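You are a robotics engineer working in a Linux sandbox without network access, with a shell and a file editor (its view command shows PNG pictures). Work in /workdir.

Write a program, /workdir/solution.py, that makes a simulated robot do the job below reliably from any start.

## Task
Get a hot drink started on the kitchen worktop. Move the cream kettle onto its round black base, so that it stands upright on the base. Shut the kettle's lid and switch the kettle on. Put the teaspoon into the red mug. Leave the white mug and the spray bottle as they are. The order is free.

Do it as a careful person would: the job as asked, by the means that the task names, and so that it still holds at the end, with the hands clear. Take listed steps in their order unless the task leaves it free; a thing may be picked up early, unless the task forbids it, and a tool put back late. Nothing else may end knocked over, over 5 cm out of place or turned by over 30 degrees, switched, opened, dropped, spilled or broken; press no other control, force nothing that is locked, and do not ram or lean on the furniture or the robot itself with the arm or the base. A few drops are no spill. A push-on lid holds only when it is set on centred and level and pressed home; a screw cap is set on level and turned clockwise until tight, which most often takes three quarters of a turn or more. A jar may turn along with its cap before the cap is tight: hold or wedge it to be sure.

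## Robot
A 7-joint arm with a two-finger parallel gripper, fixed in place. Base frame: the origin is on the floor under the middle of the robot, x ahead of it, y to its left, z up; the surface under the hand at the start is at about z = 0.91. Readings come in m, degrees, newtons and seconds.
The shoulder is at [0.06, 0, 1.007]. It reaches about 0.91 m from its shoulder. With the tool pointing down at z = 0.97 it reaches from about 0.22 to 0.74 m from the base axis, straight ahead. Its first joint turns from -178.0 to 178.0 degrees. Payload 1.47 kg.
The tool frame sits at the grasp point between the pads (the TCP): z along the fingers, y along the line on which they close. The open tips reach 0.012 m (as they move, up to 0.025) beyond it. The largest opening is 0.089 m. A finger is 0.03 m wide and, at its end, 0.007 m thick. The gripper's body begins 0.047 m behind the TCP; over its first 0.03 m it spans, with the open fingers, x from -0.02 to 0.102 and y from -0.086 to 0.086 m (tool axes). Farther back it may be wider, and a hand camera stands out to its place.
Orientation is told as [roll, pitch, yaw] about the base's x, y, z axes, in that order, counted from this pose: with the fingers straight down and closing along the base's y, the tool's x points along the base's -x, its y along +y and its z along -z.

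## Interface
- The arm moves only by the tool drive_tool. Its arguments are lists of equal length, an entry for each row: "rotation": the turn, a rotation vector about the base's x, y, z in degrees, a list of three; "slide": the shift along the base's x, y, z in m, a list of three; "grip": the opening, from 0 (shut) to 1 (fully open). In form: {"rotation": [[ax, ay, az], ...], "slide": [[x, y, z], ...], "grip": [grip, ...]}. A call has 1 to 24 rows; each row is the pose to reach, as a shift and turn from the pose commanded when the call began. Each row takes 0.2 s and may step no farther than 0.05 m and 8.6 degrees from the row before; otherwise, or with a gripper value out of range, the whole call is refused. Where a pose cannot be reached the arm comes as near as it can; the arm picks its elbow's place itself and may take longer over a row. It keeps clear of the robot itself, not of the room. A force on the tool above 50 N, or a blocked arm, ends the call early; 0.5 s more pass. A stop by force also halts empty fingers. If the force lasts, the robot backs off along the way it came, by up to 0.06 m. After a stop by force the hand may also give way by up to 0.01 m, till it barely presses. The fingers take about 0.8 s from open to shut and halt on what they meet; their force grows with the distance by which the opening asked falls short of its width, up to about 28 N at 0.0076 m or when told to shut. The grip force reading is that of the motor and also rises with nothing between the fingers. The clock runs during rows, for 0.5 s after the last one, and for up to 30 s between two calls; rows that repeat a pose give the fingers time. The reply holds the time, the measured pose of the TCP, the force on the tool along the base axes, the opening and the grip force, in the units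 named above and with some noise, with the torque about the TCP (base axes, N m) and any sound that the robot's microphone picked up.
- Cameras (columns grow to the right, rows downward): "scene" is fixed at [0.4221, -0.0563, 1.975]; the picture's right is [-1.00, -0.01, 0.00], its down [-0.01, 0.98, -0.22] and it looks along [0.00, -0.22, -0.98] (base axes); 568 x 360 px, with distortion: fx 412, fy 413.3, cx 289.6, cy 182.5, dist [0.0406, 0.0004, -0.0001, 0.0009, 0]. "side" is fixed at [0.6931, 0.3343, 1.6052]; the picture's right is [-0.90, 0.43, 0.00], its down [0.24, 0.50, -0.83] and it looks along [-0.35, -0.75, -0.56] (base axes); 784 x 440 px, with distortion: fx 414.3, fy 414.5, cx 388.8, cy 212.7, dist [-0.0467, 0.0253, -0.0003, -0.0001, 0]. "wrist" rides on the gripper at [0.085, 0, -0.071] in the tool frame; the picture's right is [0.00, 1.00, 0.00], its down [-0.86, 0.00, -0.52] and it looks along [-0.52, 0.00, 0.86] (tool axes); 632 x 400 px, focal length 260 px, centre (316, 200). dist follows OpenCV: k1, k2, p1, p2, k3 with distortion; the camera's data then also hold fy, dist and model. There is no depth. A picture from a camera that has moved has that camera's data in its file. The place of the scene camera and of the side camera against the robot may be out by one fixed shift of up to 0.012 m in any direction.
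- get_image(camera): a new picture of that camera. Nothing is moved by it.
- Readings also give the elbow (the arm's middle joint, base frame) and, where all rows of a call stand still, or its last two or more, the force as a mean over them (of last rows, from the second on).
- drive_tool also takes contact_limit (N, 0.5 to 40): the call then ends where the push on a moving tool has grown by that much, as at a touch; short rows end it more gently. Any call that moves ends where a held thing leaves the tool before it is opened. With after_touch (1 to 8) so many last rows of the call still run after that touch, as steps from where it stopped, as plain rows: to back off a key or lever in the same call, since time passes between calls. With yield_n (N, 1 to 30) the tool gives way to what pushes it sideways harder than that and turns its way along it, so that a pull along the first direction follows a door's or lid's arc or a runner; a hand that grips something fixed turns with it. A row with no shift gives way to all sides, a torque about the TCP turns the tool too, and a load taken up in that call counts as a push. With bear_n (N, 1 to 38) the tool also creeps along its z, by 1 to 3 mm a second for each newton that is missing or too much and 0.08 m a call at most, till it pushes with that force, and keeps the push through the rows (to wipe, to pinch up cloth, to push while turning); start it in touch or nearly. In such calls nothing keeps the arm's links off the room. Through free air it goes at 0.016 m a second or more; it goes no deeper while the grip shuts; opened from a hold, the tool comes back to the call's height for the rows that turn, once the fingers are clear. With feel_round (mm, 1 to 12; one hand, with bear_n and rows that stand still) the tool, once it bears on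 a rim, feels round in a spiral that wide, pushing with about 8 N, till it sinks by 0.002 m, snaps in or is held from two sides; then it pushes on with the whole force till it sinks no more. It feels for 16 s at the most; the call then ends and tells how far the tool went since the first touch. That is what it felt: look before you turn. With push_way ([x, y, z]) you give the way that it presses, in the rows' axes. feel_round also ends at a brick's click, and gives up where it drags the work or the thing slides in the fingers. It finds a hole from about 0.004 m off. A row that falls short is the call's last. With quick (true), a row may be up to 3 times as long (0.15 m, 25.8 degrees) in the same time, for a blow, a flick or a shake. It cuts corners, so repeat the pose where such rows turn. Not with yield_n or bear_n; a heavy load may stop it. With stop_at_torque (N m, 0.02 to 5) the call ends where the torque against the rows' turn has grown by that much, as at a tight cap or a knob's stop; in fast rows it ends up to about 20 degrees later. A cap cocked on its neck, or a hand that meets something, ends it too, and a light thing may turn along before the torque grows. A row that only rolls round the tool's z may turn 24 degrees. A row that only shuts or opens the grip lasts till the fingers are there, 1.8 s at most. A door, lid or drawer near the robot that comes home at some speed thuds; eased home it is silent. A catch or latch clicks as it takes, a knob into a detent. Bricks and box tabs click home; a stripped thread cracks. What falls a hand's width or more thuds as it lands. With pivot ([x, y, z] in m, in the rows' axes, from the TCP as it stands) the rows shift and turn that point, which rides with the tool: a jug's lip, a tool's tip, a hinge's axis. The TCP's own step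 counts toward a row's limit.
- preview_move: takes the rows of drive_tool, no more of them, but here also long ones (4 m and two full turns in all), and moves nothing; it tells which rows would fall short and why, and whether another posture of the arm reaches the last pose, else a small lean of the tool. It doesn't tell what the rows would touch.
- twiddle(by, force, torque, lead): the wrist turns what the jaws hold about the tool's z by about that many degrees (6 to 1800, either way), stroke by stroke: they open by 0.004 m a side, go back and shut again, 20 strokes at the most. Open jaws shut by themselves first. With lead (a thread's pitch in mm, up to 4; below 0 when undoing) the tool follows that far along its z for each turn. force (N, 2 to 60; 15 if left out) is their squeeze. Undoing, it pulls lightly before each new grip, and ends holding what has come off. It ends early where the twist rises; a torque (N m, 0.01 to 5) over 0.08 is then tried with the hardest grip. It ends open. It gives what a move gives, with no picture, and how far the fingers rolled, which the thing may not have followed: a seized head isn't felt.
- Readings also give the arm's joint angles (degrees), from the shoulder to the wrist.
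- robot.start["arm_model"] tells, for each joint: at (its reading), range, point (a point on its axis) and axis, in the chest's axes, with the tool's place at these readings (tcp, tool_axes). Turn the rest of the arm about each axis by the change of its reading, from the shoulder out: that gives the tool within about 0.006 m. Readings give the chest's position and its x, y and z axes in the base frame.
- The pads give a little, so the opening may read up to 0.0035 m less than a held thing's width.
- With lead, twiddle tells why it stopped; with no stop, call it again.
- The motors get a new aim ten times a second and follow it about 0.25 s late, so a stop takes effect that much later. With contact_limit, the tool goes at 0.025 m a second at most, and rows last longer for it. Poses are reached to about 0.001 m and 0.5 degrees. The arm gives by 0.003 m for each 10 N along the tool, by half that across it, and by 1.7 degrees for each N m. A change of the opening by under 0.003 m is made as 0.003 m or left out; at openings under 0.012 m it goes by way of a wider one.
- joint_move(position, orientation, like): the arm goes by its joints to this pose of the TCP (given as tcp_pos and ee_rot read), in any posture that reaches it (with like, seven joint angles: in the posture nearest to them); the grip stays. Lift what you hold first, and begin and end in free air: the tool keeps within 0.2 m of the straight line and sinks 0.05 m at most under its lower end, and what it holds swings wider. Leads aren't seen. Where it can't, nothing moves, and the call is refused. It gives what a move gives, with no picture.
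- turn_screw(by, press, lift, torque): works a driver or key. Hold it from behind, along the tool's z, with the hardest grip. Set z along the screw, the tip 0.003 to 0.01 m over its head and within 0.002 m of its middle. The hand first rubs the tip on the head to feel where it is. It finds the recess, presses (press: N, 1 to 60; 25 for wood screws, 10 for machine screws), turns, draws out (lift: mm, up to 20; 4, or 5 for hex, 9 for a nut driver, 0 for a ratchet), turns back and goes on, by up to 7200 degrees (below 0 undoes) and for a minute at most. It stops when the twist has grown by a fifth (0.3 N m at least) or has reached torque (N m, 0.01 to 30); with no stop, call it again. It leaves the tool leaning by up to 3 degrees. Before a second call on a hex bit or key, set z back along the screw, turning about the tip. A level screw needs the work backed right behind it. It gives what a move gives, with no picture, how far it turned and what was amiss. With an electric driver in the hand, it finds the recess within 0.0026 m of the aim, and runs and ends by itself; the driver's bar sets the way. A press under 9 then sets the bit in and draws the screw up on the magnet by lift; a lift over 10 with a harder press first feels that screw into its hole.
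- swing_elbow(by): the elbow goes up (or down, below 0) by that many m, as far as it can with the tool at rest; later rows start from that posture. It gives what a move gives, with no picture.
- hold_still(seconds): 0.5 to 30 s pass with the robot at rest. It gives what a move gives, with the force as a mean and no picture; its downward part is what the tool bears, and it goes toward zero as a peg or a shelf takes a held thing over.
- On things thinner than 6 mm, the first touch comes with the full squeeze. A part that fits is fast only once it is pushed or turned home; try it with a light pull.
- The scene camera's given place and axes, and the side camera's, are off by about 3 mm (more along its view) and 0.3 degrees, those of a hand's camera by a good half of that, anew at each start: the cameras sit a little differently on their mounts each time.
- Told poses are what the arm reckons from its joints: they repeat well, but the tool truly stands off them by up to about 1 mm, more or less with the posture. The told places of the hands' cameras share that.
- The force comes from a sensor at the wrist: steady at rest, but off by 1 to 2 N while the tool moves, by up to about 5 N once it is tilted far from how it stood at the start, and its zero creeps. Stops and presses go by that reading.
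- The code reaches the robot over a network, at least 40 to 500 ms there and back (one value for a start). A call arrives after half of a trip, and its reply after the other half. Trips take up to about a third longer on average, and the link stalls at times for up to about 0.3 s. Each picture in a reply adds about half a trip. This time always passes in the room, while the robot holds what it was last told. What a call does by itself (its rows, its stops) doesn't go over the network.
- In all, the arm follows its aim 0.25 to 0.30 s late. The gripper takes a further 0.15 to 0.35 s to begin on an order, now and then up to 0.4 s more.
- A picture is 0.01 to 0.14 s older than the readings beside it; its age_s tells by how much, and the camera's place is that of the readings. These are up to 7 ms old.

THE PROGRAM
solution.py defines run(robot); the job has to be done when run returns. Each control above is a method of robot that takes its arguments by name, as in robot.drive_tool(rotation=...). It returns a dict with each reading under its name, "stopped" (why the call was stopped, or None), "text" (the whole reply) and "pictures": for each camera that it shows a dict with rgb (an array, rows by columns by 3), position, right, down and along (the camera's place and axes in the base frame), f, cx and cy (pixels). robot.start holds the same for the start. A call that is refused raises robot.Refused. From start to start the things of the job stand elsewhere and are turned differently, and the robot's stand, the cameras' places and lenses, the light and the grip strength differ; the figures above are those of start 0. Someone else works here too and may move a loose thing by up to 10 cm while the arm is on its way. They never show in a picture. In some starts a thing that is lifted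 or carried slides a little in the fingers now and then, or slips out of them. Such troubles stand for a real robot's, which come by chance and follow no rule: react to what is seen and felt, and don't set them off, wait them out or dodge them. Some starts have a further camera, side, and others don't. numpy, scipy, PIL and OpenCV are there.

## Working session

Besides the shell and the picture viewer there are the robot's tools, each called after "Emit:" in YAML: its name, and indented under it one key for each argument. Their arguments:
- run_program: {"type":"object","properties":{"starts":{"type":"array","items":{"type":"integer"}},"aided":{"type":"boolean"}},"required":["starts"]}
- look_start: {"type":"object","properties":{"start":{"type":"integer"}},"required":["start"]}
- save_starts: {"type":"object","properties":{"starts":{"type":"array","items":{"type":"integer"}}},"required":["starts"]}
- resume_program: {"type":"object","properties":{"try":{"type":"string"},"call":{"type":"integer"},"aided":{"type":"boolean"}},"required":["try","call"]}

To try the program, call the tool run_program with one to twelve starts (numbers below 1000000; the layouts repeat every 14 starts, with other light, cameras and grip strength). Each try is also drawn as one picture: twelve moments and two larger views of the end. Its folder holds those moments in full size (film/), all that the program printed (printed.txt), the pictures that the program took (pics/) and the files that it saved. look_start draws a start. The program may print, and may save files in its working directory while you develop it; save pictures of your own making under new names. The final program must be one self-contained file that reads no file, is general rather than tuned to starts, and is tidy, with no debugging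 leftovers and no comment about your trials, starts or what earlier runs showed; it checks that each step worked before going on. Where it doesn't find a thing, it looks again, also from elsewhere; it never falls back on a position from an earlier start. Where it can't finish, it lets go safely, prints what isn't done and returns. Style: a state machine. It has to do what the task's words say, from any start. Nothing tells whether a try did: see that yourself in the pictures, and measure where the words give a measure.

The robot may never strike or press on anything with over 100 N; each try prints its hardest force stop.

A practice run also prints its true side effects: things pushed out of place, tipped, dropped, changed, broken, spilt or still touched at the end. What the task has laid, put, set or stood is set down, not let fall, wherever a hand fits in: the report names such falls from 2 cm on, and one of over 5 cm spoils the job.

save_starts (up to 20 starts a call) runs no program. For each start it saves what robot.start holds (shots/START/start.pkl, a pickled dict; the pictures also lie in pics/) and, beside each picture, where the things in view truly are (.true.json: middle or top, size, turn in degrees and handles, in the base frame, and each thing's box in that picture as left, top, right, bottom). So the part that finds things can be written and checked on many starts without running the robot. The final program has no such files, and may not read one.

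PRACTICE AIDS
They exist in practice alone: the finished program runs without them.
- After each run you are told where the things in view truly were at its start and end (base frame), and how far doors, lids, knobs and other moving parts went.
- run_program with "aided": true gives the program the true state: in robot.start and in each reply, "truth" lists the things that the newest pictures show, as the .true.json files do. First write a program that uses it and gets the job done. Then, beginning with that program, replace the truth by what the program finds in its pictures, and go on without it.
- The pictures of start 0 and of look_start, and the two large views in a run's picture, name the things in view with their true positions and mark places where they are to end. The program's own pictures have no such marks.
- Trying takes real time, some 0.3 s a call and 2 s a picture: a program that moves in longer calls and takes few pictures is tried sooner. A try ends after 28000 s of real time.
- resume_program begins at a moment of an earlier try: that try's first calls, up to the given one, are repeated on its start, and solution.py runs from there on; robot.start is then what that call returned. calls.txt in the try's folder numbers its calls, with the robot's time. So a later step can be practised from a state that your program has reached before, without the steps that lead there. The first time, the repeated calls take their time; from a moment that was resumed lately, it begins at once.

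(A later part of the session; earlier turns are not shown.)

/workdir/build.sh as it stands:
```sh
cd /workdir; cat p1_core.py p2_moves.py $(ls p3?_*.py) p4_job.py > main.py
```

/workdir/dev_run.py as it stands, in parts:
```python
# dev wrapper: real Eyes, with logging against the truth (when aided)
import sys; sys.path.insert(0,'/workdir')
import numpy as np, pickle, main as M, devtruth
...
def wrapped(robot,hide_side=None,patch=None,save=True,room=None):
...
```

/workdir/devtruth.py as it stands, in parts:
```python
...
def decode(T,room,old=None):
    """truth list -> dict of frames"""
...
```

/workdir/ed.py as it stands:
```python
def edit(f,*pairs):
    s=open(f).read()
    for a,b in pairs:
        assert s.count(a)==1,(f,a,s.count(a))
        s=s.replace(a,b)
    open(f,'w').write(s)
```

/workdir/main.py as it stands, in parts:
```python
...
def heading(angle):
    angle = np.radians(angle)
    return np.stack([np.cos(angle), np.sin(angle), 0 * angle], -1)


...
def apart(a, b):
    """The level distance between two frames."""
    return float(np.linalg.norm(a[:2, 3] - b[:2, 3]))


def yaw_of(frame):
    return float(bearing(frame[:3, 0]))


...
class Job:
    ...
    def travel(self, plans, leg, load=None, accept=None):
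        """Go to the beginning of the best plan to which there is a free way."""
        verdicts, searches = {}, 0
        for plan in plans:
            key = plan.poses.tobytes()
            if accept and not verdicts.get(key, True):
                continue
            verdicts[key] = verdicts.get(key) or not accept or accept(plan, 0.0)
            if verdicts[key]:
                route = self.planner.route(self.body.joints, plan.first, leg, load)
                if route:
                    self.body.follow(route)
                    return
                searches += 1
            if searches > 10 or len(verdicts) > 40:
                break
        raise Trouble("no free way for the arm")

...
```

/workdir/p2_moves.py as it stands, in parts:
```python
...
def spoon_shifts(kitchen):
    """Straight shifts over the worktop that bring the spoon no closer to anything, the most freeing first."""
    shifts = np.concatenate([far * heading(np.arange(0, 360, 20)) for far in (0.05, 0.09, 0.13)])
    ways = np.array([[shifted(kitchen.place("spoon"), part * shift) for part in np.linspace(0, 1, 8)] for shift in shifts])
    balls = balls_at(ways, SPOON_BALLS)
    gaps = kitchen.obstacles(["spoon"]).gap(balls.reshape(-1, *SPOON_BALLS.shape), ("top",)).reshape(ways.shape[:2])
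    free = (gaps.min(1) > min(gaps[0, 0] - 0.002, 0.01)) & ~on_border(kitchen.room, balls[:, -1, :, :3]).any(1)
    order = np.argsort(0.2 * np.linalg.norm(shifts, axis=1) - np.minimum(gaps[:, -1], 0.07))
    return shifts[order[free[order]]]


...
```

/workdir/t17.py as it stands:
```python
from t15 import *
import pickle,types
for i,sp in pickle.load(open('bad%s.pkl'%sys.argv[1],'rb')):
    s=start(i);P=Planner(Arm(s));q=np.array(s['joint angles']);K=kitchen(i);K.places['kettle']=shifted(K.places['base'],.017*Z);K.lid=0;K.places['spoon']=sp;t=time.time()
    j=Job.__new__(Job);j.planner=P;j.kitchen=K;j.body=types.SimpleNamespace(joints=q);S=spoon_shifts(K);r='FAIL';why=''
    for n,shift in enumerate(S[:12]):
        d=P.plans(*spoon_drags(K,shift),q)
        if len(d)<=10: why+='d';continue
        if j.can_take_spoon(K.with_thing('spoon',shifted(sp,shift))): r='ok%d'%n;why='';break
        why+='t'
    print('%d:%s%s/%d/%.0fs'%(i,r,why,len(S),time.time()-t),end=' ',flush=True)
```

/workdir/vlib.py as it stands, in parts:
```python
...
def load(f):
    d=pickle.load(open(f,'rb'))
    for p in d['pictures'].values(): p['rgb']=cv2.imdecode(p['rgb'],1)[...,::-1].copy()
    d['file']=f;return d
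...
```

```bash
cd /workdir && python3 - <<'EOF'
from ed import edit
edit('p4_job.py',('''            if searches > 10 or len(verdicts) > 40:''','''            if searches > 10:'''))
edit('p2_moves.py',('''    order = np.argsort(0.2 * np.linalg.norm(shifts, axis=1) - np.minimum(gaps[:, -1], 0.07))
''','''    far = np.maximum(np.linalg.norm(ways[:, -1, :2, 3], axis=1), 0.65)
    order = np.argsort(0.2 * np.linalg.norm(shifts, axis=1) + 0.5 * far - np.minimum(gaps[:, -1], 0.07))
'''),('''[far * heading(np.arange(0, 360, 20)) for far in (0.05, 0.09, 0.13)]''','''[length * heading(np.arange(0, 360, 20)) for length in (0.05, 0.09, 0.13)]'''))
EOF
sh build.sh; OMP_NUM_THREADS=1 python3 t17.py 1
cat > solution.py <<'EOF'
import sys; sys.path.insert(0,'/workdir')
import dev_run, main as M
from main import *
def run(robot):
    def patch(job,tap):
        # force the fallbacks once each, spoon first
        cs,ck=job.can_take_spoon,job.can_move_kettle;n={'s':0,'k':0}
        def can_s(k):
            if k is job.kitchen and n['s']<1: n['s']+=1;return False
            return cs(k)
        def can_k(k):
            if k is job.kitchen and n['k']<1: n['k']+=1;return False
            return ck(k)
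        job.can_take_spoon,job.can_move_kettle=can_s,can_k
    dev_run.wrapped(robot,patch=patch)
EOF
```

```text
7:ok0/25/3s 7:ok0/21/2s 7:ok0/18/3s 7:ok0/15/1s 7:ok0/23/2s 8:ok0/15/1s 8:FAILt/1/1s 9:ok0/20/2s 10:ok0/23/2s 10:ok0/18/3s 10:ok0/19/4s 10:ok0/17/2s 10:ok0/8/3s 11:FAILdddtdddddtdd/23/4s 11:ok0/7/1s 11:ok0/9/1s 11:ok0/22/1s 11:FAILtddddtdtdddd/18/6s 11:ok0/24/1s 11:FAILtttttttd/8/7s 13:ok0/14/2s 13:ok0/18/1s 13:ok0/10/3s 13:ok0/6/2s 13:ok6/17/6s 
```

Emit:
run_program:
  starts: [44,47,49]
  aided: true

```text
start 44: the program ran to its end; ended at 363 s after 201 calls; force stops 0; side effects: none; picture: runs/033_start44/film.png
truly, at the start (base frame, m): kettle middle [0.598, -0.056, 1.008], turned 5.0 degrees; kettle base top [0.643, -0.263, 0.927], turned -169.0 degrees; kettle lid middle [0.62, -0.054, 1.166], turned to 81.9 degrees (shut 0.0, open 82.0); kettle switch middle [0.631, -0.15, 0.932], turned to -0.0 degrees (shut 0.0, open 14.0); teaspoon middle [0.41, 0.289, 0.917], turned 179.0 degrees; mug middle [0.657, 0.275, 0.957], turned -110.0 degrees; tea bag middle [0.371, 0.08, 0.915]; mug middle [0.48, 0.17, 0.957], turned -50.0 degrees
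truly, at the end (base frame, m): kettle middle [0.644, -0.23, 1.024], turned 91.0 degrees; kettle lid middle [0.644, -0.258, 1.125], turned to -0.0 degrees (shut 0.0, open 82.0); kettle switch middle [0.739, -0.204, 0.939], turned to 14.0 degrees (shut 0.0, open 14.0); teaspoon middle [0.681, 0.302, 0.98], turned -150.0 degrees; mug middle [0.657, 0.275, 0.957], turned -110.0 degrees; kettle base middle [0.643, -0.263, 0.921], turned -169.0 degrees; mug middle [0.48, 0.17, 0.957], turned -50.0 degrees; top drawer middle [0.527, -0.029, 0.787], slid to 0.0 (shut 0.0, open 0.475); spray bottle middle [0.76, 0.25, 1.045], turned -90.0 degrees; spray bottle trigger middle [0.76, 0.287, 1.135], turned to -0.0 degrees (shut 0.0, open 20.0); tea bag middle [0.371, 0.08, 0.915]
truly, parts that move: kettle lid turns from 0 (shut) to 82 (open) degrees: 81.9 at the start, -0 to 81.9 on the way, -0 at the end; kettle switch turns from 0 (shut) to 14 (open) degrees: -0 at the start, -0 to 14 on the way, 14 at the end; spray bottle trigger turns from 0 (shut) to 20 (open) degrees: -0 at the start, -0 to -0 on the way, -0 at the end; tap spout turns from 0 (shut) to 60 (open) degrees: 0 at the start, 0 to 0 on the way, 0 at the end; tap lever turns from 0 (shut) to 40 (open) degrees: 0 at the start, 0 to 0 on the way, 0 at the end; socket switch turns from -7 (shut) to 7 (open) degrees: -7 at the start, -7 to -7 on the way, -7 at the end; second socket switch turns from -7 (shut) to 7 (open) degrees: 7 at the start, 7 to 7 on the way, 7 at the end; top drawer slides from 0 (shut) to 475 (open) mm: 0 at the start, 0 to 0 on the way, 0 at the end
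layout 2 cams 3
end t361 calls 201 troubles 0 seat 1.4

start 47: the program ran to its end; ended at 313 s after 164 calls; force stops 0; side effects: none; picture: runs/033_start47/film.png
truly, at the start (base frame, m): kettle middle [0.508, -0.482, 1.008], turned -135.0 degrees; kettle base top [0.334, -0.665, 0.927], turned -5.0 degrees; kettle lid middle [0.493, -0.498, 1.166], turned to 81.9 degrees (shut 0.0, open 82.0); kettle switch middle [0.423, -0.431, 0.932], turned to -0.0 degrees (shut 0.0, open 14.0); teaspoon middle [0.489, -0.061, 0.917], turned -92.0 degrees; mug middle [0.383, -0.177, 0.957], turned 46.0 degrees; tea bag middle [0.319, -0.276, 0.915]
truly, at the end (base frame, m): kettle middle [0.319, -0.693, 1.024], turned -126.0 degrees; kettle base top [0.334, -0.665, 0.927], turned -5.0 degrees; kettle lid middle [0.336, -0.671, 1.125], turned to -0.0 degrees (shut 0.0, open 82.0); kettle switch middle [0.228, -0.655, 0.939], turned to 14.0 degrees (shut 0.0, open 14.0); teaspoon middle [0.387, -0.175, 0.981], turned -130.0 degrees; mug middle [0.383, -0.177, 0.957], turned 46.0 degrees; kettle base middle [0.334, -0.665, 0.921], turned -5.0 degrees; top drawer middle [0.352, -0.463, 0.787], slid to 0.0 (shut 0.0, open 0.475); tea bag middle [0.319, -0.276, 0.915]; microwave door middle [-0.117, -0.836, 0.993], turned to 0.0 degrees (shut 0.0, open 100.0); second socket switch middle [0.611, -0.702, 1.167], turned to 7.0 degrees (shut -7.0, open 7.0); mug middle [0.46, -0.29, 0.957], turned -95.0 degrees
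truly, parts that move: kettle lid turns from 0 (shut) to 82 (open) degrees: 81.9 at the start, -0 to 81.9 on the way, -0 at the end; kettle switch turns from 0 (shut) to 14 (open) degrees: -0 at the start, -0 to 14 on the way, 14 at the end; spray bottle trigger turns from 0 (shut) to 20 (open) degrees: -0 at the start, -0 to -0 on the way, -0 at the end; socket switch turns from -7 (shut) to 7 (open) degrees: -7 at the start, -7 to -7 on the way, -7 at the end; second socket switch turns from -7 (shut) to 7 (open) degrees: 7 at the start, 7 to 7 on the way, 7 at the end; top drawer slides from 0 (shut) to 475 (open) mm: 0 at the start, 0 to 0 on the way, 0 at the end; microwave door turns from 0 (shut) to 100 (open) degrees: 0 at the start, 0 to 0 on the way, 0 at the end; second drawer slides from 0 (shut) to 475 (open) mm: 0 at the start, 0 to 0 on the way, 0 at the end
layout 5 cams 2
end t312 calls 164 troubles 0 seat 4.4

start 49: the program ran to its end; ended at 290 s after 174 calls; force stops 0; side effects: none; picture: runs/033_start49/film.png
truly, at the start (base frame, m): kettle middle [0.508, -0.411, 1.008], turned -135.0 degrees; kettle base top [0.205, -0.519, 0.927], turned -110.0 degrees; kettle lid middle [0.493, -0.427, 1.166], turned to 81.9 degrees (shut 0.0, open 82.0); kettle switch middle [0.423, -0.36, 0.932], turned to -0.0 degrees (shut 0.0, open 14.0); teaspoon middle [0.368, -0.117, 0.917], turned -165.0 degrees; mug middle [0.635, -0.253, 0.957], turned -146.0 degrees; mug middle [0.46, -0.219, 0.957], turned -95.0 degrees; tea bag middle [0.319, -0.205, 0.915]
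truly, at the end (base frame, m): kettle middle [0.181, -0.54, 1.024], turned -147.0 degrees; kettle base top [0.205, -0.519, 0.927], turned -110.0 degrees; kettle lid middle [0.205, -0.525, 1.125], turned to -0.0 degrees (shut 0.0, open 82.0); kettle switch middle [0.11, -0.472, 0.939], turned to 14.0 degrees (shut 0.0, open 14.0); teaspoon middle [0.67, -0.238, 0.98], turned -167.0 degrees; mug middle [0.635, -0.252, 0.957], turned -146.0 degrees; kettle base middle [0.205, -0.519, 0.921], turned -110.0 degrees; tea bag middle [0.319, -0.205, 0.915]; microwave door middle [-0.117, -0.765, 0.993], turned to 0.0 degrees (shut 0.0, open 100.0)
truly, parts that move: kettle lid turns from 0 (shut) to 82 (open) degrees: 81.9 at the start, -0 to 81.9 on the way, -0 at the end; kettle switch turns from 0 (shut) to 14 (open) degrees: -0 at the start, -0 to 14 on the way, 14 at the end; spray bottle trigger turns from 0 (shut) to 20 (open) degrees: -0 at the start, -0 to -0 on the way, -0 at the end; second socket switch turns from -7 (shut) to 7 (open) degrees: 7 at the start, 7 to 7 on the way, 7 at the end; socket switch turns from -7 (shut) to 7 (open) degrees: -7 at the start, -7 to -7 on the way, -7 at the end; microwave door turns from 0 (shut) to 100 (open) degrees: 0 at the start, 0 to 0 on the way, 0 at the end; tap spout turns from 0 (shut) to 60 (open) degrees: 0 at the start, 0 to 0 on the way, 0 at the end
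layout 7 cams 2
end t290 calls 174 troubles 0 seat 3.1
```

```bash
cd /workdir && cat > s35.py <<'EOF'
import glob,pickle,sys,re,numpy as np,devtruth
from main import *
for r in sorted(glob.glob('runs/%s*'%sys.argv[1])):
    print(r[5:])
    for lab,n in (('turn kettle','kettle'),('drag spoon','spoon')):
        s=''
        for f in sorted(glob.glob(r+'/look*.pkl')):
            d=pickle.load(open(f,'rb'));x=d['extra'];E=devtruth.decode(d['truth'],x['room'],x['belief'][0])
            if (d['label']==lab or (s and s.count('|')<2)) and n in E: s+=' | %s %.0f err %.0f'%(E[n][:2,3].round(3),yaw_of(E[n]),1000*apart(E[n],x['belief'][0][n]))
        print(' ',lab,s)
EOF
OMP_NUM_THREADS=1 python3 s35.py 033; for s in 44 47; do sed -n '/turn kettle/,/inspect kettle/p;/drag spoon/,/decide/p' runs/033_start$s/log.txt | grep drive | sed 's/stopped in row \([0-9]*\).*got/STOP\1/; s/K\[.*\]\/\(.*\) l.*/\1/' | cut -c1-80; done
```

```text
033_start44
  turn kettle  | [ 0.567 -0.059] 5 err 0 | [ 0.557 -0.044] 38 err 0
  drag spoon  | [0.41  0.289] 179 err 1 | [0.453 0.305] 179 err 1
033_start47
  turn kettle  | [ 0.53 -0.46] -135 err 2 | [ 0.523 -0.46 ] -85 err 3
  drag spoon  | [ 0.489 -0.061] -92 err 2 | [ 0.527 -0.09 ] -94 err 2
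033_start49
  turn kettle  | [ 0.53  -0.389] -135 err 0 | [ 0.519 -0.391] -82 err 0
  drag spoon  | [ 0.368 -0.117] -165 err 1 | [ 0.393 -0.073] -165 err 1
   #52 drive3 t99 p[0.543, -0.061, 1.223] F[0, 0, 0] w0.0456   0.91/0
   #61 drive6 t115 p[0.662, -0.041, 1.099] F[0, 0, 0] w0.0456   0.91/0
   #62 drive3 t117 p[0.661, -0.044, 1.1] F[-2, -3, 0] w0.0280   0.91/0
   #63 drive12 t120 p[0.648, -0.006, 1.101] F[1, -1, 2] w0.0276   0.91/0
   #64 drive12 t123 p[0.622, 0.022, 1.1] F[2, 0, 2] w0.0276   0.91/0
   #65 drive3 t125 p[0.621, 0.022, 1.1] F[0, 0, 0] w0.0452   0.91/0
   #66 drive5 t128 p[0.585, 0.041, 1.142] F[0, 0, 0] w0.0452   0.91/0
   #73 drive3 t140 p[0.464, 0.026, 1.16] F[0, 0, 0] w0.0000   0.91/0
   #79 drive4 t151 p[0.363, 0.29, 0.962] F[0, 0, 0] w0.0000   0.91/0
   #80 drive24 t156 p[0.363, 0.29, 0.945] F[0, 0, 0] w0.0000 STOP20  0.91/0
   #81 drive9 t159 p[0.41, 0.308, 0.945] F[-1, -1, 4] w0.0000   0.91/0
   #82 drive4 t161 p[0.402, 0.307, 0.991] F[0, 0, 0] w0.0000   0.91/0
   #83 drive3 t163 p[0.402, 0.307, 0.991] F[0, 0, 0] w0.0888   0.91/0
   #37 drive3 t73 p[0.512, -0.423, 1.213] F[0, 1, 0] w0.0452   0.91/0
   #41 drive6 t81 p[0.458, -0.522, 1.101] F[0, 0, 0] w0.0452   0.91/0
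   #42 drive3 t83 p[0.46, -0.522, 1.102] F[2, -1, 0] w0.0258   0.91/0
   #43 drive12 t86 p[0.488, -0.544, 1.102] F[0, 0, 0] w0.0255   0.91/0
   #44 drive12 t90 p[0.524, -0.553, 1.102] F[0, -2, 2] w0.0255   0.91/0
   #45 drive3 t91 p[0.525, -0.553, 1.102] F[0, 0, 0] w0.0452   0.91/0
   #46 drive5 t93 p[0.498, -0.538, 1.153] F[0, 0, 0] w0.0452   0.91/0
   #52 drive3 t106 p[0.371, -0.484, 1.158] F[0, 0, 0] w0.0000   0.91/0
   #58 drive4 t118 p[0.483, -0.1, 0.964] F[0, 0, 0] w0.0000   0.91/0
   #59 drive24 t124 p[0.483, -0.1, 0.942] F[0, 0, 1] w0.0000 STOP24  0.91/0
   #60 drive9 t128 p[0.521, -0.132, 0.942] F[-1, 2, 4] w0.0000   0.91/0
   #61 drive5 t129 p[0.524, -0.139, 0.993] F[0, 0, 0] w0.0000   0.91/0
   #62 drive3 t132 p[0.525, -0.139, 0.993] F[1, 0, 0] w0.0889   0.91/0
```

```bash
cd /workdir && ls && wc -l p*.py main.py && cat p1_core.py
```

```text
__pycache__
ag1.pkl
ag2.pkl
arm.py
bad0.pkl
bad1.pkl
build.sh
cams.pkl
dev_aided.py
dev_run.py
dev_solution.py
devlib.py
devtruth.py
e1.py
e2.py
ed.py
exp_grip.py
exp_slide.py
exp_spoon.py
exp_state.py
hand.py
last.sh
lk.py
main.py
mont.py
o1.txt
o2.txt
p1_core.py
p2_moves.py
p3a_shapes.py
p3b_view.py
p3c_fit.py
p3d_eyes.py
p4_job.py
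p4_old.txt
pics
rep.sh
res.pkl
runs
s1.py
s10.py
s11.py
s12.py
s13.py
s14.py
s15.py
s16.py
s17.py
s18.py
s19.py
s2.py
s20.py
s21.py
s22.py
s23.py
s24.py
s25.py
s26.py
s27.py
s28.py
s29.py
s3.py
s30.py
s31.py
s32.py
s33.py
s34.py
s35.py
s4.py
s5.py
s6.py
s7.py
s8.py
s9.py
shots
solution.py
start0
summ.py
t1.py
t10.py
t11.py
t12.py
t13.py
t14.py
t15.py
t16.py
t17.py
t2.py
t3.py
t4.py
t5.py
t6.py
t7.py
t8.py
t9.py
v
vlib.py
why.py
   457 p1_core.py
   263 p2_moves.py
    83 p3a_shapes.py
   138 p3b_view.py
   114 p3c_fit.py
   176 p3d_eyes.py
   566 p4_job.py
  1797 main.py
  3594 total
"""Put the teaspoon into the red mug, move the kettle onto its base, shut its lid, switch it on.

A state machine (class Job) does the steps. Things are found by fitting simple shape models to the
pictures. Every move is chosen from many candidates, each simulated with a model of the arm and room.
Units are metres and degrees; poses are 4 x 4 matrices in the robot's base frame.
"""
import copy
import itertools
from collections import namedtuple

import cv2
import numpy as np
from scipy.ndimage import grey_closing
from scipy.spatial.transform import Rotation

X, Y, Z = np.eye(3)
TOP = 0.91
FULL_OPENING = 0.0888


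class Trouble(Exception):
    """A step did not go as expected."""


# ---------------------------------------------------------------- geometry

def unit(v):
    return v / np.linalg.norm(v, axis=-1, keepdims=True)


def heading(angle):
    angle = np.radians(angle)
    return np.stack([np.cos(angle), np.sin(angle), 0 * angle], -1)


def bearing(v):
    return np.degrees(np.arctan2(v[..., 1], v[..., 0]))


def wrap(angle):
    return (angle + 180) % 360 - 180


def sind(angle):
    return np.sin(np.radians(angle))


def cosd(angle):
    return np.cos(np.radians(angle))


def pose(position=(0, 0, 0), axes=np.eye(3)):
    frame = np.eye(4)
    frame[:3, :3], frame[:3, 3] = axes, position
    return frame


def turned(axis, angle):
    return pose(axes=Rotation.from_rotvec(axis * angle, degrees=True).as_matrix())


def pointing(z, x):
    """Axes with the given z, and with x as near the given one as can be."""
    z = unit(z)
    x = unit(x - z * (x @ z))
    return np.stack([x, np.cross(z, x), z], 1)


def standing(x, y, yaw=0.0, z=TOP):
    return pose((x, y, z)) @ turned(Z, yaw)


def at(frame, points):
    return np.asarray(points) @ frame[:3, :3].T + frame[:3, 3]


def apart(a, b):
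    """The level distance between two frames."""
    return float(np.linalg.norm(a[:2, 3] - b[:2, 3]))


def yaw_of(frame):
    return float(bearing(frame[:3, 0]))


def turn_between(a, b):
    """The rotation vectors (radians) that take the frames a to the frames b."""
    return Rotation.from_matrix(b[..., :3, :3] @ np.swapaxes(a[..., :3, :3], -1, -2)).as_rotvec()


def between(a, b, part):
    """The frames that lie this part of the way from a to b."""
    out = a + (b - a) * part
    out[..., :3, :3] = Rotation.from_rotvec(turn_between(a, b) * part).as_matrix() @ a[..., :3, :3]
    return out


def steps_needed(a, b, shift, turn):
    far = np.linalg.norm(b[..., :3, 3] - a[..., :3, 3], axis=-1).max() / shift
    wide = np.degrees(np.linalg.norm(turn_between(a, b), axis=-1)).max() / turn
    return max(1, int(np.ceil(max(far, wide))))


def beads(radius, *corners, gap=None):
    """Balls (x, y, z, r) strung along a line through the corners."""
    points = [np.array(corners[0], float)]
    for a, b in zip(corners, corners[1:]):
        count = int(np.ceil(np.linalg.norm(np.subtract(b, a)) / (gap or radius)))
        points += list(np.linspace(a, b, count + 1)[1:])
    return np.c_[points, np.full(len(points), radius)]


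def balls_at(frames, balls):
    """The balls as they ride on one frame, or on each of many."""
    balls = np.broadcast_to(balls, frames.shape[:-2] + balls.shape[-2:])
    centres = balls[..., :3] @ np.swapaxes(frames[..., :3, :3], -1, -2) + frames[..., None, :3, 3]
    return np.concatenate([centres, balls[..., 3:]], -1)


# ---------------------------------------------------------------- shapes

# The room's frame is at the worktop's front right corner: x to the wall, y to the sink.
SINK = ((0.091, 0.781), (0.595, 1.365))
FURNITURE = {
    "top": ((0, -0.7, -1), (0.7, 2.4, 0)),
    "wall": ((0.605, -1.5, -1), (1.5, 2.5, 2)),
    "cupboards": ((0.275, -0.01, 0.55), (0.7, 2.5, 2)),
    "microwave": ((0.10, -0.62, -0.1), (0.53, -0.09, 0.25)),
    "tap": ((0.32, 0.96, 0), (0.6, 1.12, 0.35)),
}

# Where tall things may stand that have not been found, and what does not block a view.
UNSEEN = ((0.2, 0, 0), (0.62, 0.8, 0.32))
FLAT = ("top", "wall", "base", "spoon", "switch", "unseen")

# The kettle's frame is in the middle of its foot, with x towards the handle.
KETTLE_WALL = ((0.012, 0.0775), (0.03, 0.078), (0.19, 0.0625))
HANDLE = ((0.06, 0, 0.18), (0.098, 0, 0.18), (0.114, 0, 0.173), (0.1225, 0, 0.156), (0.1265, 0, 0.072),
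          (0.12, 0, 0.054), (0.105, 0, 0.0435), (0.072, 0, 0.037))
HANDLE_RADIUS = 0.0115
BAR_X, ARM_Z = 0.125, 0.181
LID_HINGE, LID_OPEN, LID_SHUT = np.array([0.0616, 0, 0.199]), 82.0, 1.0
KNOB = np.array([-0.0745, 0, 0.026])
SWITCH_SIDE, SWITCH_ON = -60.0, 14.0
SWITCH_HINGE, PADDLE, LAMP = np.array([[0.0723, 0, 0.022], [0.041, 0, 0.004], [0.036, 0, 0.003]])
KETTLE_WEIGHT = 14.0
BASE_RADIUS, BASE_RIM, BASE_FLOOR = 0.0895, 0.023, 0.017
MUG_RADIUS, MUG_HEIGHT, MUG_FLOOR = 0.039, 0.095, 0.008
MUG_HANDLE = ((0.038, 0, 0.079), (0.059, 0, 0.081), (0.0725, 0, 0.062), (0.065, 0, 0.034), (0.038, 0, 0.018))

# The teaspoon's frame is on the worktop under its middle, with x towards the bowl.
SPOON_END, SPOON_NECK, SPOON_TIP = np.array([[-0.069, 0, 0.002], [0.026, 0, 0.011], [0.071, 0, 0.008]])
SPOON_BALLS = np.vstack([beads(0.006, SPOON_END, SPOON_NECK, gap=0.015), beads(0.013, (0.04, 0, 0.008), (0.058, 0, 0.007))])
KETTLE_BALLS = np.vstack([beads(0.082, (0, 0, 0.02), (0, 0, 0.13), gap=0.04), beads(0.02, (-0.062, 0, 0.19)),
                          beads(0.068, (0.045, 0, 0.255)), beads(0.016, *HANDLE[2:6], gap=0.04),
                          beads(0.018, 0.112 * heading(SWITCH_SIDE) + 0.02 * Z)])


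def lid_frame(angle):
    return pose(LID_HINGE) @ turned(Y, angle)


def switch_frame(angle):
    return turned(Z, SWITCH_SIDE) @ pose(SWITCH_HINGE) @ turned(Y, angle)


def tip_reach(opening):
    """How far the finger tips stand beyond the TCP."""
    return np.interp(opening, [0, 0.03, 0.06, FULL_OPENING], [0.025, 0.025, 0.0215, 0.012])


def knuckle(opening):
    """Where a finger's outermost joint is: y and z in the tool's frame."""
    return np.array([np.interp(opening, [0, 0.045, FULL_OPENING], v) for v in ([0.045, 0.063, 0.079], [-0.044, -0.051, -0.068])])


def hand_balls(opening):
    """The hand in the tool's frame: the balls of the pads, and those of the rest."""
    tip, half = tip_reach(opening), opening / 2
    pads, rest = [], []
    for side in (-1, 1):
        for x in (-0.009, 0.009):
            pads.append(beads(0.0065, (x, side * (half + 0.005), tip - 0.006), (x, side * (half + 0.006), tip - 0.032), gap=0.014))
        rest.append(beads(0.012, (0, side * (half + 0.009), tip - 0.046)))
        rest.append(beads(0.008, (0, *knuckle(opening) * (side, 1))))
        rest.append(beads(0.028, (0, side * 0.029, -0.072)))
        rest.append(beads(0.036, (0, side * 0.019, -0.105)))
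    rest += [beads(0.026, (0, 0, -0.07)), beads(0.048, (0, 0, -0.145)), beads(0.028, (-0.04, 0, -0.101)),
             beads(0.021, (0.093, 0, -0.083)), beads(0.012, (0.068, 0, -0.104), (0.048, 0, -0.117), gap=0.03)]
    return np.vstack(pads), np.vstack(rest)


def lowest_tip(axes):
    """The middle of the shut fingers' lowest edge, from the TCP."""
    slope = np.clip(axes[2, :2] / 0.08, -1, 1)
    return axes @ np.r_[-slope * (0.015, 0.007), tip_reach(0)]


# ---------------------------------------------------------------- the arm

# Balls round each link, from the shoulder, with all joints at zero.
LINKS = {
    1: beads(0.054, (0, 0, 0), (0, 0.072, 0), (0, 0.07, 0.12), (0, 0, 0.17), gap=0.075),
    2: beads(0.056, (0.02, 0, 0.22), (0.0525, 0.012, 0.293), gap=0.09),
    3: beads(0.051, (0.0525, -0.072, 0.293), (-0.025, -0.072, 0.38), (-0.025, 0, 0.38), (-0.025, 0, 0.44), gap=0.065),
    4: beads(0.046, (-0.025, 0, 0.49), (-0.025, -0.065, 0.575), (-0.025, -0.068, 0.6355), gap=0.065),
    5: np.vstack([beads(0.05, (-0.025, 0.005, 0.6355), (-0.101, 0, 0.63), gap=0.04),
                  beads(0.046, (-0.101, 0, 0.605), (-0.101, 0, 0.7), gap=0.05)]),
}
LINK_OF = np.concatenate([[link] * len(balls) for link, balls in LINKS.items()])
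# The robot's own column, and its mast with the head: x, y, inner and outer radius, foot and top.
ROBOT_POSTS = [(0.06, 0, -1, 0.07, 0, 0.93), (-0.115, 0.165, -1, 0.04, 0, 1.6), (-0.09, 0.17, -1, 0.12, 1.5, 1.8)]


class Arm:
    """Kinematics for many postures at once."""

    def __init__(self, start):
        model = start["arm_model"]
        chest = pose(start["chest position"], np.transpose(start["chest axes"]))
        self.low, self.high = np.transpose(model["range"])
        self.points = at(chest, model["point"])
        self.axes = unit(np.array(model["axis"]) @ chest[:3, :3].T)
        self.tool = chest @ pose(model["tcp"], Rotation.from_matrix(np.transpose(model["tool_axes"])).as_matrix())
        links, tool = self.forward(-np.array([model["at"]]))
        self.points, self.axes = (v[0] for v in self.joint_lines(links))
        self.tool, self.shoulder = tool[0], self.points[1]

    def forward(self, q):
        """How far each link has moved from the zero posture, and the tool's pose."""
        cross = np.cross(np.eye(3), self.axes[:, None])
        angle = np.radians(q)[..., None, None]
        links = np.zeros(q.shape + (4, 4))
        links[..., :3, :3] = np.eye(3) + np.sin(angle) * cross + (1 - np.cos(angle)) * (cross @ cross)
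        links[..., :3, 3] = self.points - (links[..., :3, :3] @ self.points[..., None])[..., 0]
        links[..., 3, 3] = 1
        for joint in range(1, 7):
            links[:, joint] = links[:, joint - 1] @ links[:, joint]
        return links, links[:, 6] @ self.tool

    def joint_lines(self, links):
        points = (links[..., :3, :3] @ self.points[..., None])[..., 0] + links[..., :3, 3]
        return points, (links[..., :3, :3] @ self.axes[..., None])[..., 0]

    def solve(self, goals, q, rounds):
        """Go to the goals by the least joint motion, as the robot does. Gives postures and what is left."""
        for remaining in range(rounds, -1, -1):
            links, tool = self.forward(q)
            error = np.c_[goals[:, :3, 3] - tool[:, :3, 3], 0.3 * turn_between(tool, goals)]
            if not remaining:
                return q, np.linalg.norm(error, axis=1)
            points, axes = self.joint_lines(links)
            rates = np.concatenate([np.cross(axes, tool[:, None, :3, 3] - points), 0.3 * axes], 2)
            square = rates.transpose(0, 2, 1) @ rates + 5e-5 * np.eye(6)
            step = np.degrees(rates @ np.linalg.solve(square, error[..., None]))[..., 0]
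            q = q + step / np.maximum(1, np.abs(step).max(1, keepdims=True) / 25)

    def postures(self, goals):
        """Postures for each goal, with the elbow and wrist either way. Gives the goals' indices too."""
        ways = list(itertools.product((0, -35, 35, -70, 70), (-1, 1)))
        index = np.repeat(np.arange(len(goals)), len(ways))
        swing, flip = np.tile(np.transpose(ways), len(goals))
        goals = goals[index]
        wrist = goals[:, :3, 3] - 0.25 * goals[:, :3, 2] - self.shoulder
        reach = np.linalg.norm(wrist, axis=1)
        bend = 2 * np.degrees(np.arccos(np.clip(reach / 0.68, 0, 0.97)))
        lean = 80 - np.degrees(np.arcsin(wrist[:, 2] / reach)) - bend / 2
        q = np.zeros((len(goals), 7))
        q[:, :4] = np.c_[bearing(wrist) + swing * np.where(lean > 0, 0.7, 1), lean, -swing, bend + 22]
        left = self.forward(q)[0][:, 3, :3, :3].transpose(0, 2, 1) @ goals[:, :3, :3] @ self.tool[:3, :3].T
        q[:, 4] = bearing(flip[:, None] * left[:, :, 2])
        q[:, 5] = flip * np.degrees(np.arccos(np.clip(left[:, 2, 2], -1, 1)))
        q[:, 6] = bearing(flip[:, None] * left[:, 2] * (-1, 1, 1))
        q, error = self.solve(goals, q, 10)
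        q = wrap(q)
        good = (error < 5e-4) & (self.slack(q) > 0)
        return index[good], q[good]

    def slack(self, q):
        """How far the postures keep from the joints' ends and from an elbow that is stretched, folded or low."""
        ends = np.minimum(q - self.low, self.high - q).min(1) - 6
        swing = np.abs(sind(q[:, 1]) * sind(q[:, 2]))
        return np.min([ends, q[:, 3] - 32, 166 - q[:, 3], 2 * (q[:, 1] + 48), 80 * (0.52 - swing)], 0)

    def balls(self, q, *riders):
        """Balls round the links, and the given balls of the tool's frame, for each posture."""
        links, tool = self.forward(q)
        own = [balls_at(links[:, link], balls + np.r_[self.shoulder, 0]) for link, balls in LINKS.items()]
        return [np.concatenate(own, 1)] + [balls_at(tool, balls) for balls in riders]


# ---------------------------------------------------------------- obstacles and planning

class Obstacles:
    """Named boxes in the room's frame, upright tubes and groups of balls."""

    def __init__(self, room):
        self.into_room = np.linalg.inv(room)
        self.boxes = list(FURNITURE.items())
        self.tubes, self.groups = [], []

    def add_tube(self, name, frame, outer, foot, top, inner=-1):
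        self.tubes.append((name, (*frame[:2, 3], inner, outer, frame[2, 3] + foot, frame[2, 3] + top)))

    def add_balls(self, name, frame, balls):
        self.groups.append((name, balls_at(frame, balls)))

    def add_kettle(self, frame, lid):
        for radius, top in ((0.078, 0.07), (0.073, 0.11), (0.069, 0.15), (0.066, 0.2)):
            self.add_tube("kettle", frame, radius, 0, top)
        self.add_balls("kettle", frame, beads(0.016, (-0.064, 0, 0.185)))
        self.add_balls("handle", frame, beads(HANDLE_RADIUS, *HANDLE, gap=0.018))
        self.add_balls("switch", frame @ switch_frame(0), beads(0.013, PADDLE - 0.006 * Z))
        disc = [(x - 0.062, y, 0.002, 0.014) for x in np.arange(-0.04, 0.05, 0.02) for y in np.arange(-0.05, 0.06, 0.02)
                if np.hypot(x, y) < 0.056]
        self.add_balls("lid", frame @ lid_frame(lid), np.vstack([disc, beads(0.014, KNOB - 0.01 * Z)]))

    def gap(self, balls, skip=()):
        """The least distance of each row of balls from the obstacles."""
        local = at(self.into_room, balls[..., :3])
        least = np.full(balls.shape[:-1], 1.0)
        for name, (low, high) in self.boxes:
            if name not in skip:
                out = np.maximum(low - local, local - high)
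                least = np.minimum(least, np.linalg.norm(np.maximum(out, 0), axis=-1) + np.minimum(out.max(-1), 0))
        gaps = [(least - balls[..., 3]).min(-1)]
        gaps += [tube_gap(balls, tube) for name, tube in self.tubes if name not in skip]
        gaps += [ball_gap(balls, group[None]) for name, group in self.groups if name not in skip]
        return np.min(gaps, 0)


def tube_gap(balls, tube):
    x, y, inner, outer, foot, top = tube
    radius = np.hypot(balls[..., 0] - x, balls[..., 1] - y)
    across, up = np.maximum(inner - radius, radius - outer), np.maximum(foot - balls[..., 2], balls[..., 2] - top)
    distance = np.hypot(np.maximum(across, 0), np.maximum(up, 0)) + np.minimum(np.maximum(across, up), 0)
    return (distance - balls[..., 3]).min(-1)


def ball_gap(a, b):
    squares = (a[..., :3] ** 2).sum(-1)[:, :, None] + (b[..., :3] ** 2).sum(-1)[:, None] \
        - 2 * a[..., :3] @ b[..., :3].transpose(0, 2, 1)
    return (np.sqrt(np.maximum(squares, 0)) - a[..., 3][:, :, None] - b[..., 3][:, None]).min((1, 2))


# One stretch of a move. touch: what the pads may touch; near: what the hand may come close to;
# laden: whether the option's load rides along; rests: what that load may touch.
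Leg = namedtuple("Leg", "obstacles opening touch near laden rests", defaults=((), (), False, ()))
# One way of doing a move: a pose for the end of each leg, a cost, the load's balls in the tool's frame.
Option = namedtuple("Option", "poses cost load note", defaults=(0.0, None, None))
Plan = namedtuple("Plan", "poses first last score note")


class Planner:
    LINK_MARGIN, HAND_MARGIN, NEAR_MARGIN, LOAD_MARGIN = 0.015, 0.008, 0.001, 0.004

    def __init__(self, arm):
        self.arm = arm
        self.random = np.random.default_rng(0)

    def room_left(self, q, leg, load=None, load_margin=LOAD_MARGIN):
        """The clearance of each posture beyond the margins."""
        riders = hand_balls(leg.opening) + ((load,) if leg.laden else ())
        links, pads, rest, *carried = self.arm.balls(q, *riders)
        things = leg.obstacles
        hand = np.concatenate([pads[:, ::3], rest] + carried, 1)
        gaps = [things.gap(links) - self.LINK_MARGIN,
                things.gap(rest, leg.touch + leg.near) - self.HAND_MARGIN,
                things.gap(pads, leg.touch + leg.near) - self.HAND_MARGIN,
                tube_gap(np.concatenate([links[:, LINK_OF > 2], hand], 1), ROBOT_POSTS[0]) - 0.01,
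                ball_gap(hand, links[:, LINK_OF < 5]) - 0.005,
                ball_gap(links[:, LINK_OF == 5], links[:, LINK_OF < 3]) - 0.005]
        gaps += [tube_gap(np.concatenate([links, hand], 1), post) - 0.02 for post in ROBOT_POSTS[1:]]
        gaps += [things.gap(balls, leg.rests) - load_margin for balls in carried]
        gaps = np.min(gaps, 0)
        if leg.touch or leg.near:
            close = np.minimum(things.gap(rest), things.gap(pads, leg.touch)) - self.NEAR_MARGIN
            gaps = np.minimum(gaps, 4 * close)
        return gaps

    def simulate(self, poses, loads, legs, index, q, load_margins, give):
        """Follow the options from these postures. Gives those that work, with their ends and scores."""
        first, gap, slack = q, np.full(len(q), 1.0), np.full(len(q), 180.0)
        for k, leg in enumerate(legs):
            before = max(k - 1, 0)
            count = steps_needed(poses[index, before], poses[index, k], 0.02, 6) if len(q) else 0
            if leg.laden:
                # A load that begins close to something only has to get no closer.
                begin = leg.obstacles.gap(balls_at(poses[:, before], loads), leg.rests)
                load_margins = np.clip(begin - 0.002, load_margins, self.LOAD_MARGIN)
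            for step in range(1, count + 1):
                goals = between(poses[index, before], poses[index, k], step / count)
                new, error = self.arm.solve(goals, q, 3)
                slack = np.minimum(slack, self.arm.slack(new))
                gap = np.minimum(gap, self.room_left(new, leg, loads[index] if leg.laden else None, load_margins[index]))
                good = (error < 1e-3) & (np.abs(new - q).max(1) < 14) & (slack > -1000 * give) & (gap > -give)
                index, first, q, gap, slack = (v[good] for v in (index, first, new, gap, slack))
                if not len(q):
                    break
        return index, first, q, np.minimum(gap, 0.025) / 0.0125 + np.minimum(slack, 25) / 25

    def plans(self, options, legs, now, starts=None, give=0.0):
        """The options that work, best first. They begin in any posture, or in the given ones.

        The margins give by so much, so that a plan once begun outlasts small corrections.
        """
        if not options:
            return []
        poses = np.array([option.poses for option in options])
        loads = np.array([option.load for option in options]) if options[0].load is not None else None
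        if starts is None:
            index, q = self.arm.postures(poses[:, 0])
        else:
            index, q = np.arange(len(options)), np.broadcast_to(starts, (len(options), 7))
        load_margins = np.full(len(options), self.LOAD_MARGIN if starts is None and legs[0].laden else -1.0)
        index, first, last, score = self.simulate(poses, loads, legs, index, q, load_margins, give)
        score -= np.array([option.cost for option in options])[index] + np.linalg.norm(first - now, axis=1) / 150
        return [Plan(poses[index[k]], first[k], last[k], score[k], options[index[k]].note) for k in np.argsort(-score)]

    def free_lines(self, starts, ends, leg, load):
        """Which straight joint moves are free. Their ends may lie closer to things than their middles."""
        starts, ends = np.broadcast_arrays(np.atleast_2d(starts), np.atleast_2d(ends))
        length = np.abs(ends - starts).max(1)
        begin = min(0.0, self.room_left(starts[:1], leg, load)[0] - 0.002)
        alive = np.arange(len(starts))
        for part in self.random.permutation(np.linspace(0, 1, int(length.max() / 3) + 2)):
            q = starts[alive] + (ends[alive] - starts[alive]) * part
            along = length[alive]
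            wanted = np.minimum(0.015, np.minimum(begin + 0.0008 * along * part, 0.0008 * along * (1 - part) - 0.002))
            alive = alive[self.room_left(q, leg, load) > wanted]
            if not len(alive):
                break
        return np.isin(np.arange(len(starts)), alive)

    def route(self, start, goal, leg, load=None):
        """Postures that lead from start to goal in straight joint moves, or None."""
        if self.free_lines(start, goal, leg, load)[0]:
            return [goal]
        for spread in (15, 35):
            vias = start + (goal - start) * self.random.random((400, 1)) + self.random.normal(0, spread, (400, 7))
            vias[::2, 1] = self.random.uniform(-35, 5, 200)
            vias[::2, 3] = self.random.uniform(70, 130, 200)
            vias = vias[(self.arm.slack(vias) > 0) & (self.room_left(vias, leg, load) > 0.03)]
            if not len(vias):
                continue
            out, on = self.free_lines(start, vias, leg, load), self.free_lines(goal, vias, leg, load)
            to_via, from_via = (np.linalg.norm(vias - end, axis=1) for end in (start, goal))
            if (out & on).any():
                return [vias[np.argmin(np.where(out & on, to_via + from_via, np.inf))], goal]
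            pairs = list(itertools.product(np.flatnonzero(out), np.flatnonzero(on)))
            pairs.sort(key=lambda p: to_via[p[0]] + np.linalg.norm(vias[p[0]] - vias[p[1]]) + from_via[p[1]])
            if pairs:
                a, b = np.transpose(pairs[:150])
                free = np.flatnonzero(self.free_lines(vias[a], vias[b], leg, load))
                if len(free):
                    return [vias[a[free[0]]], vias[b[free[0]]], goal]
        return None
```

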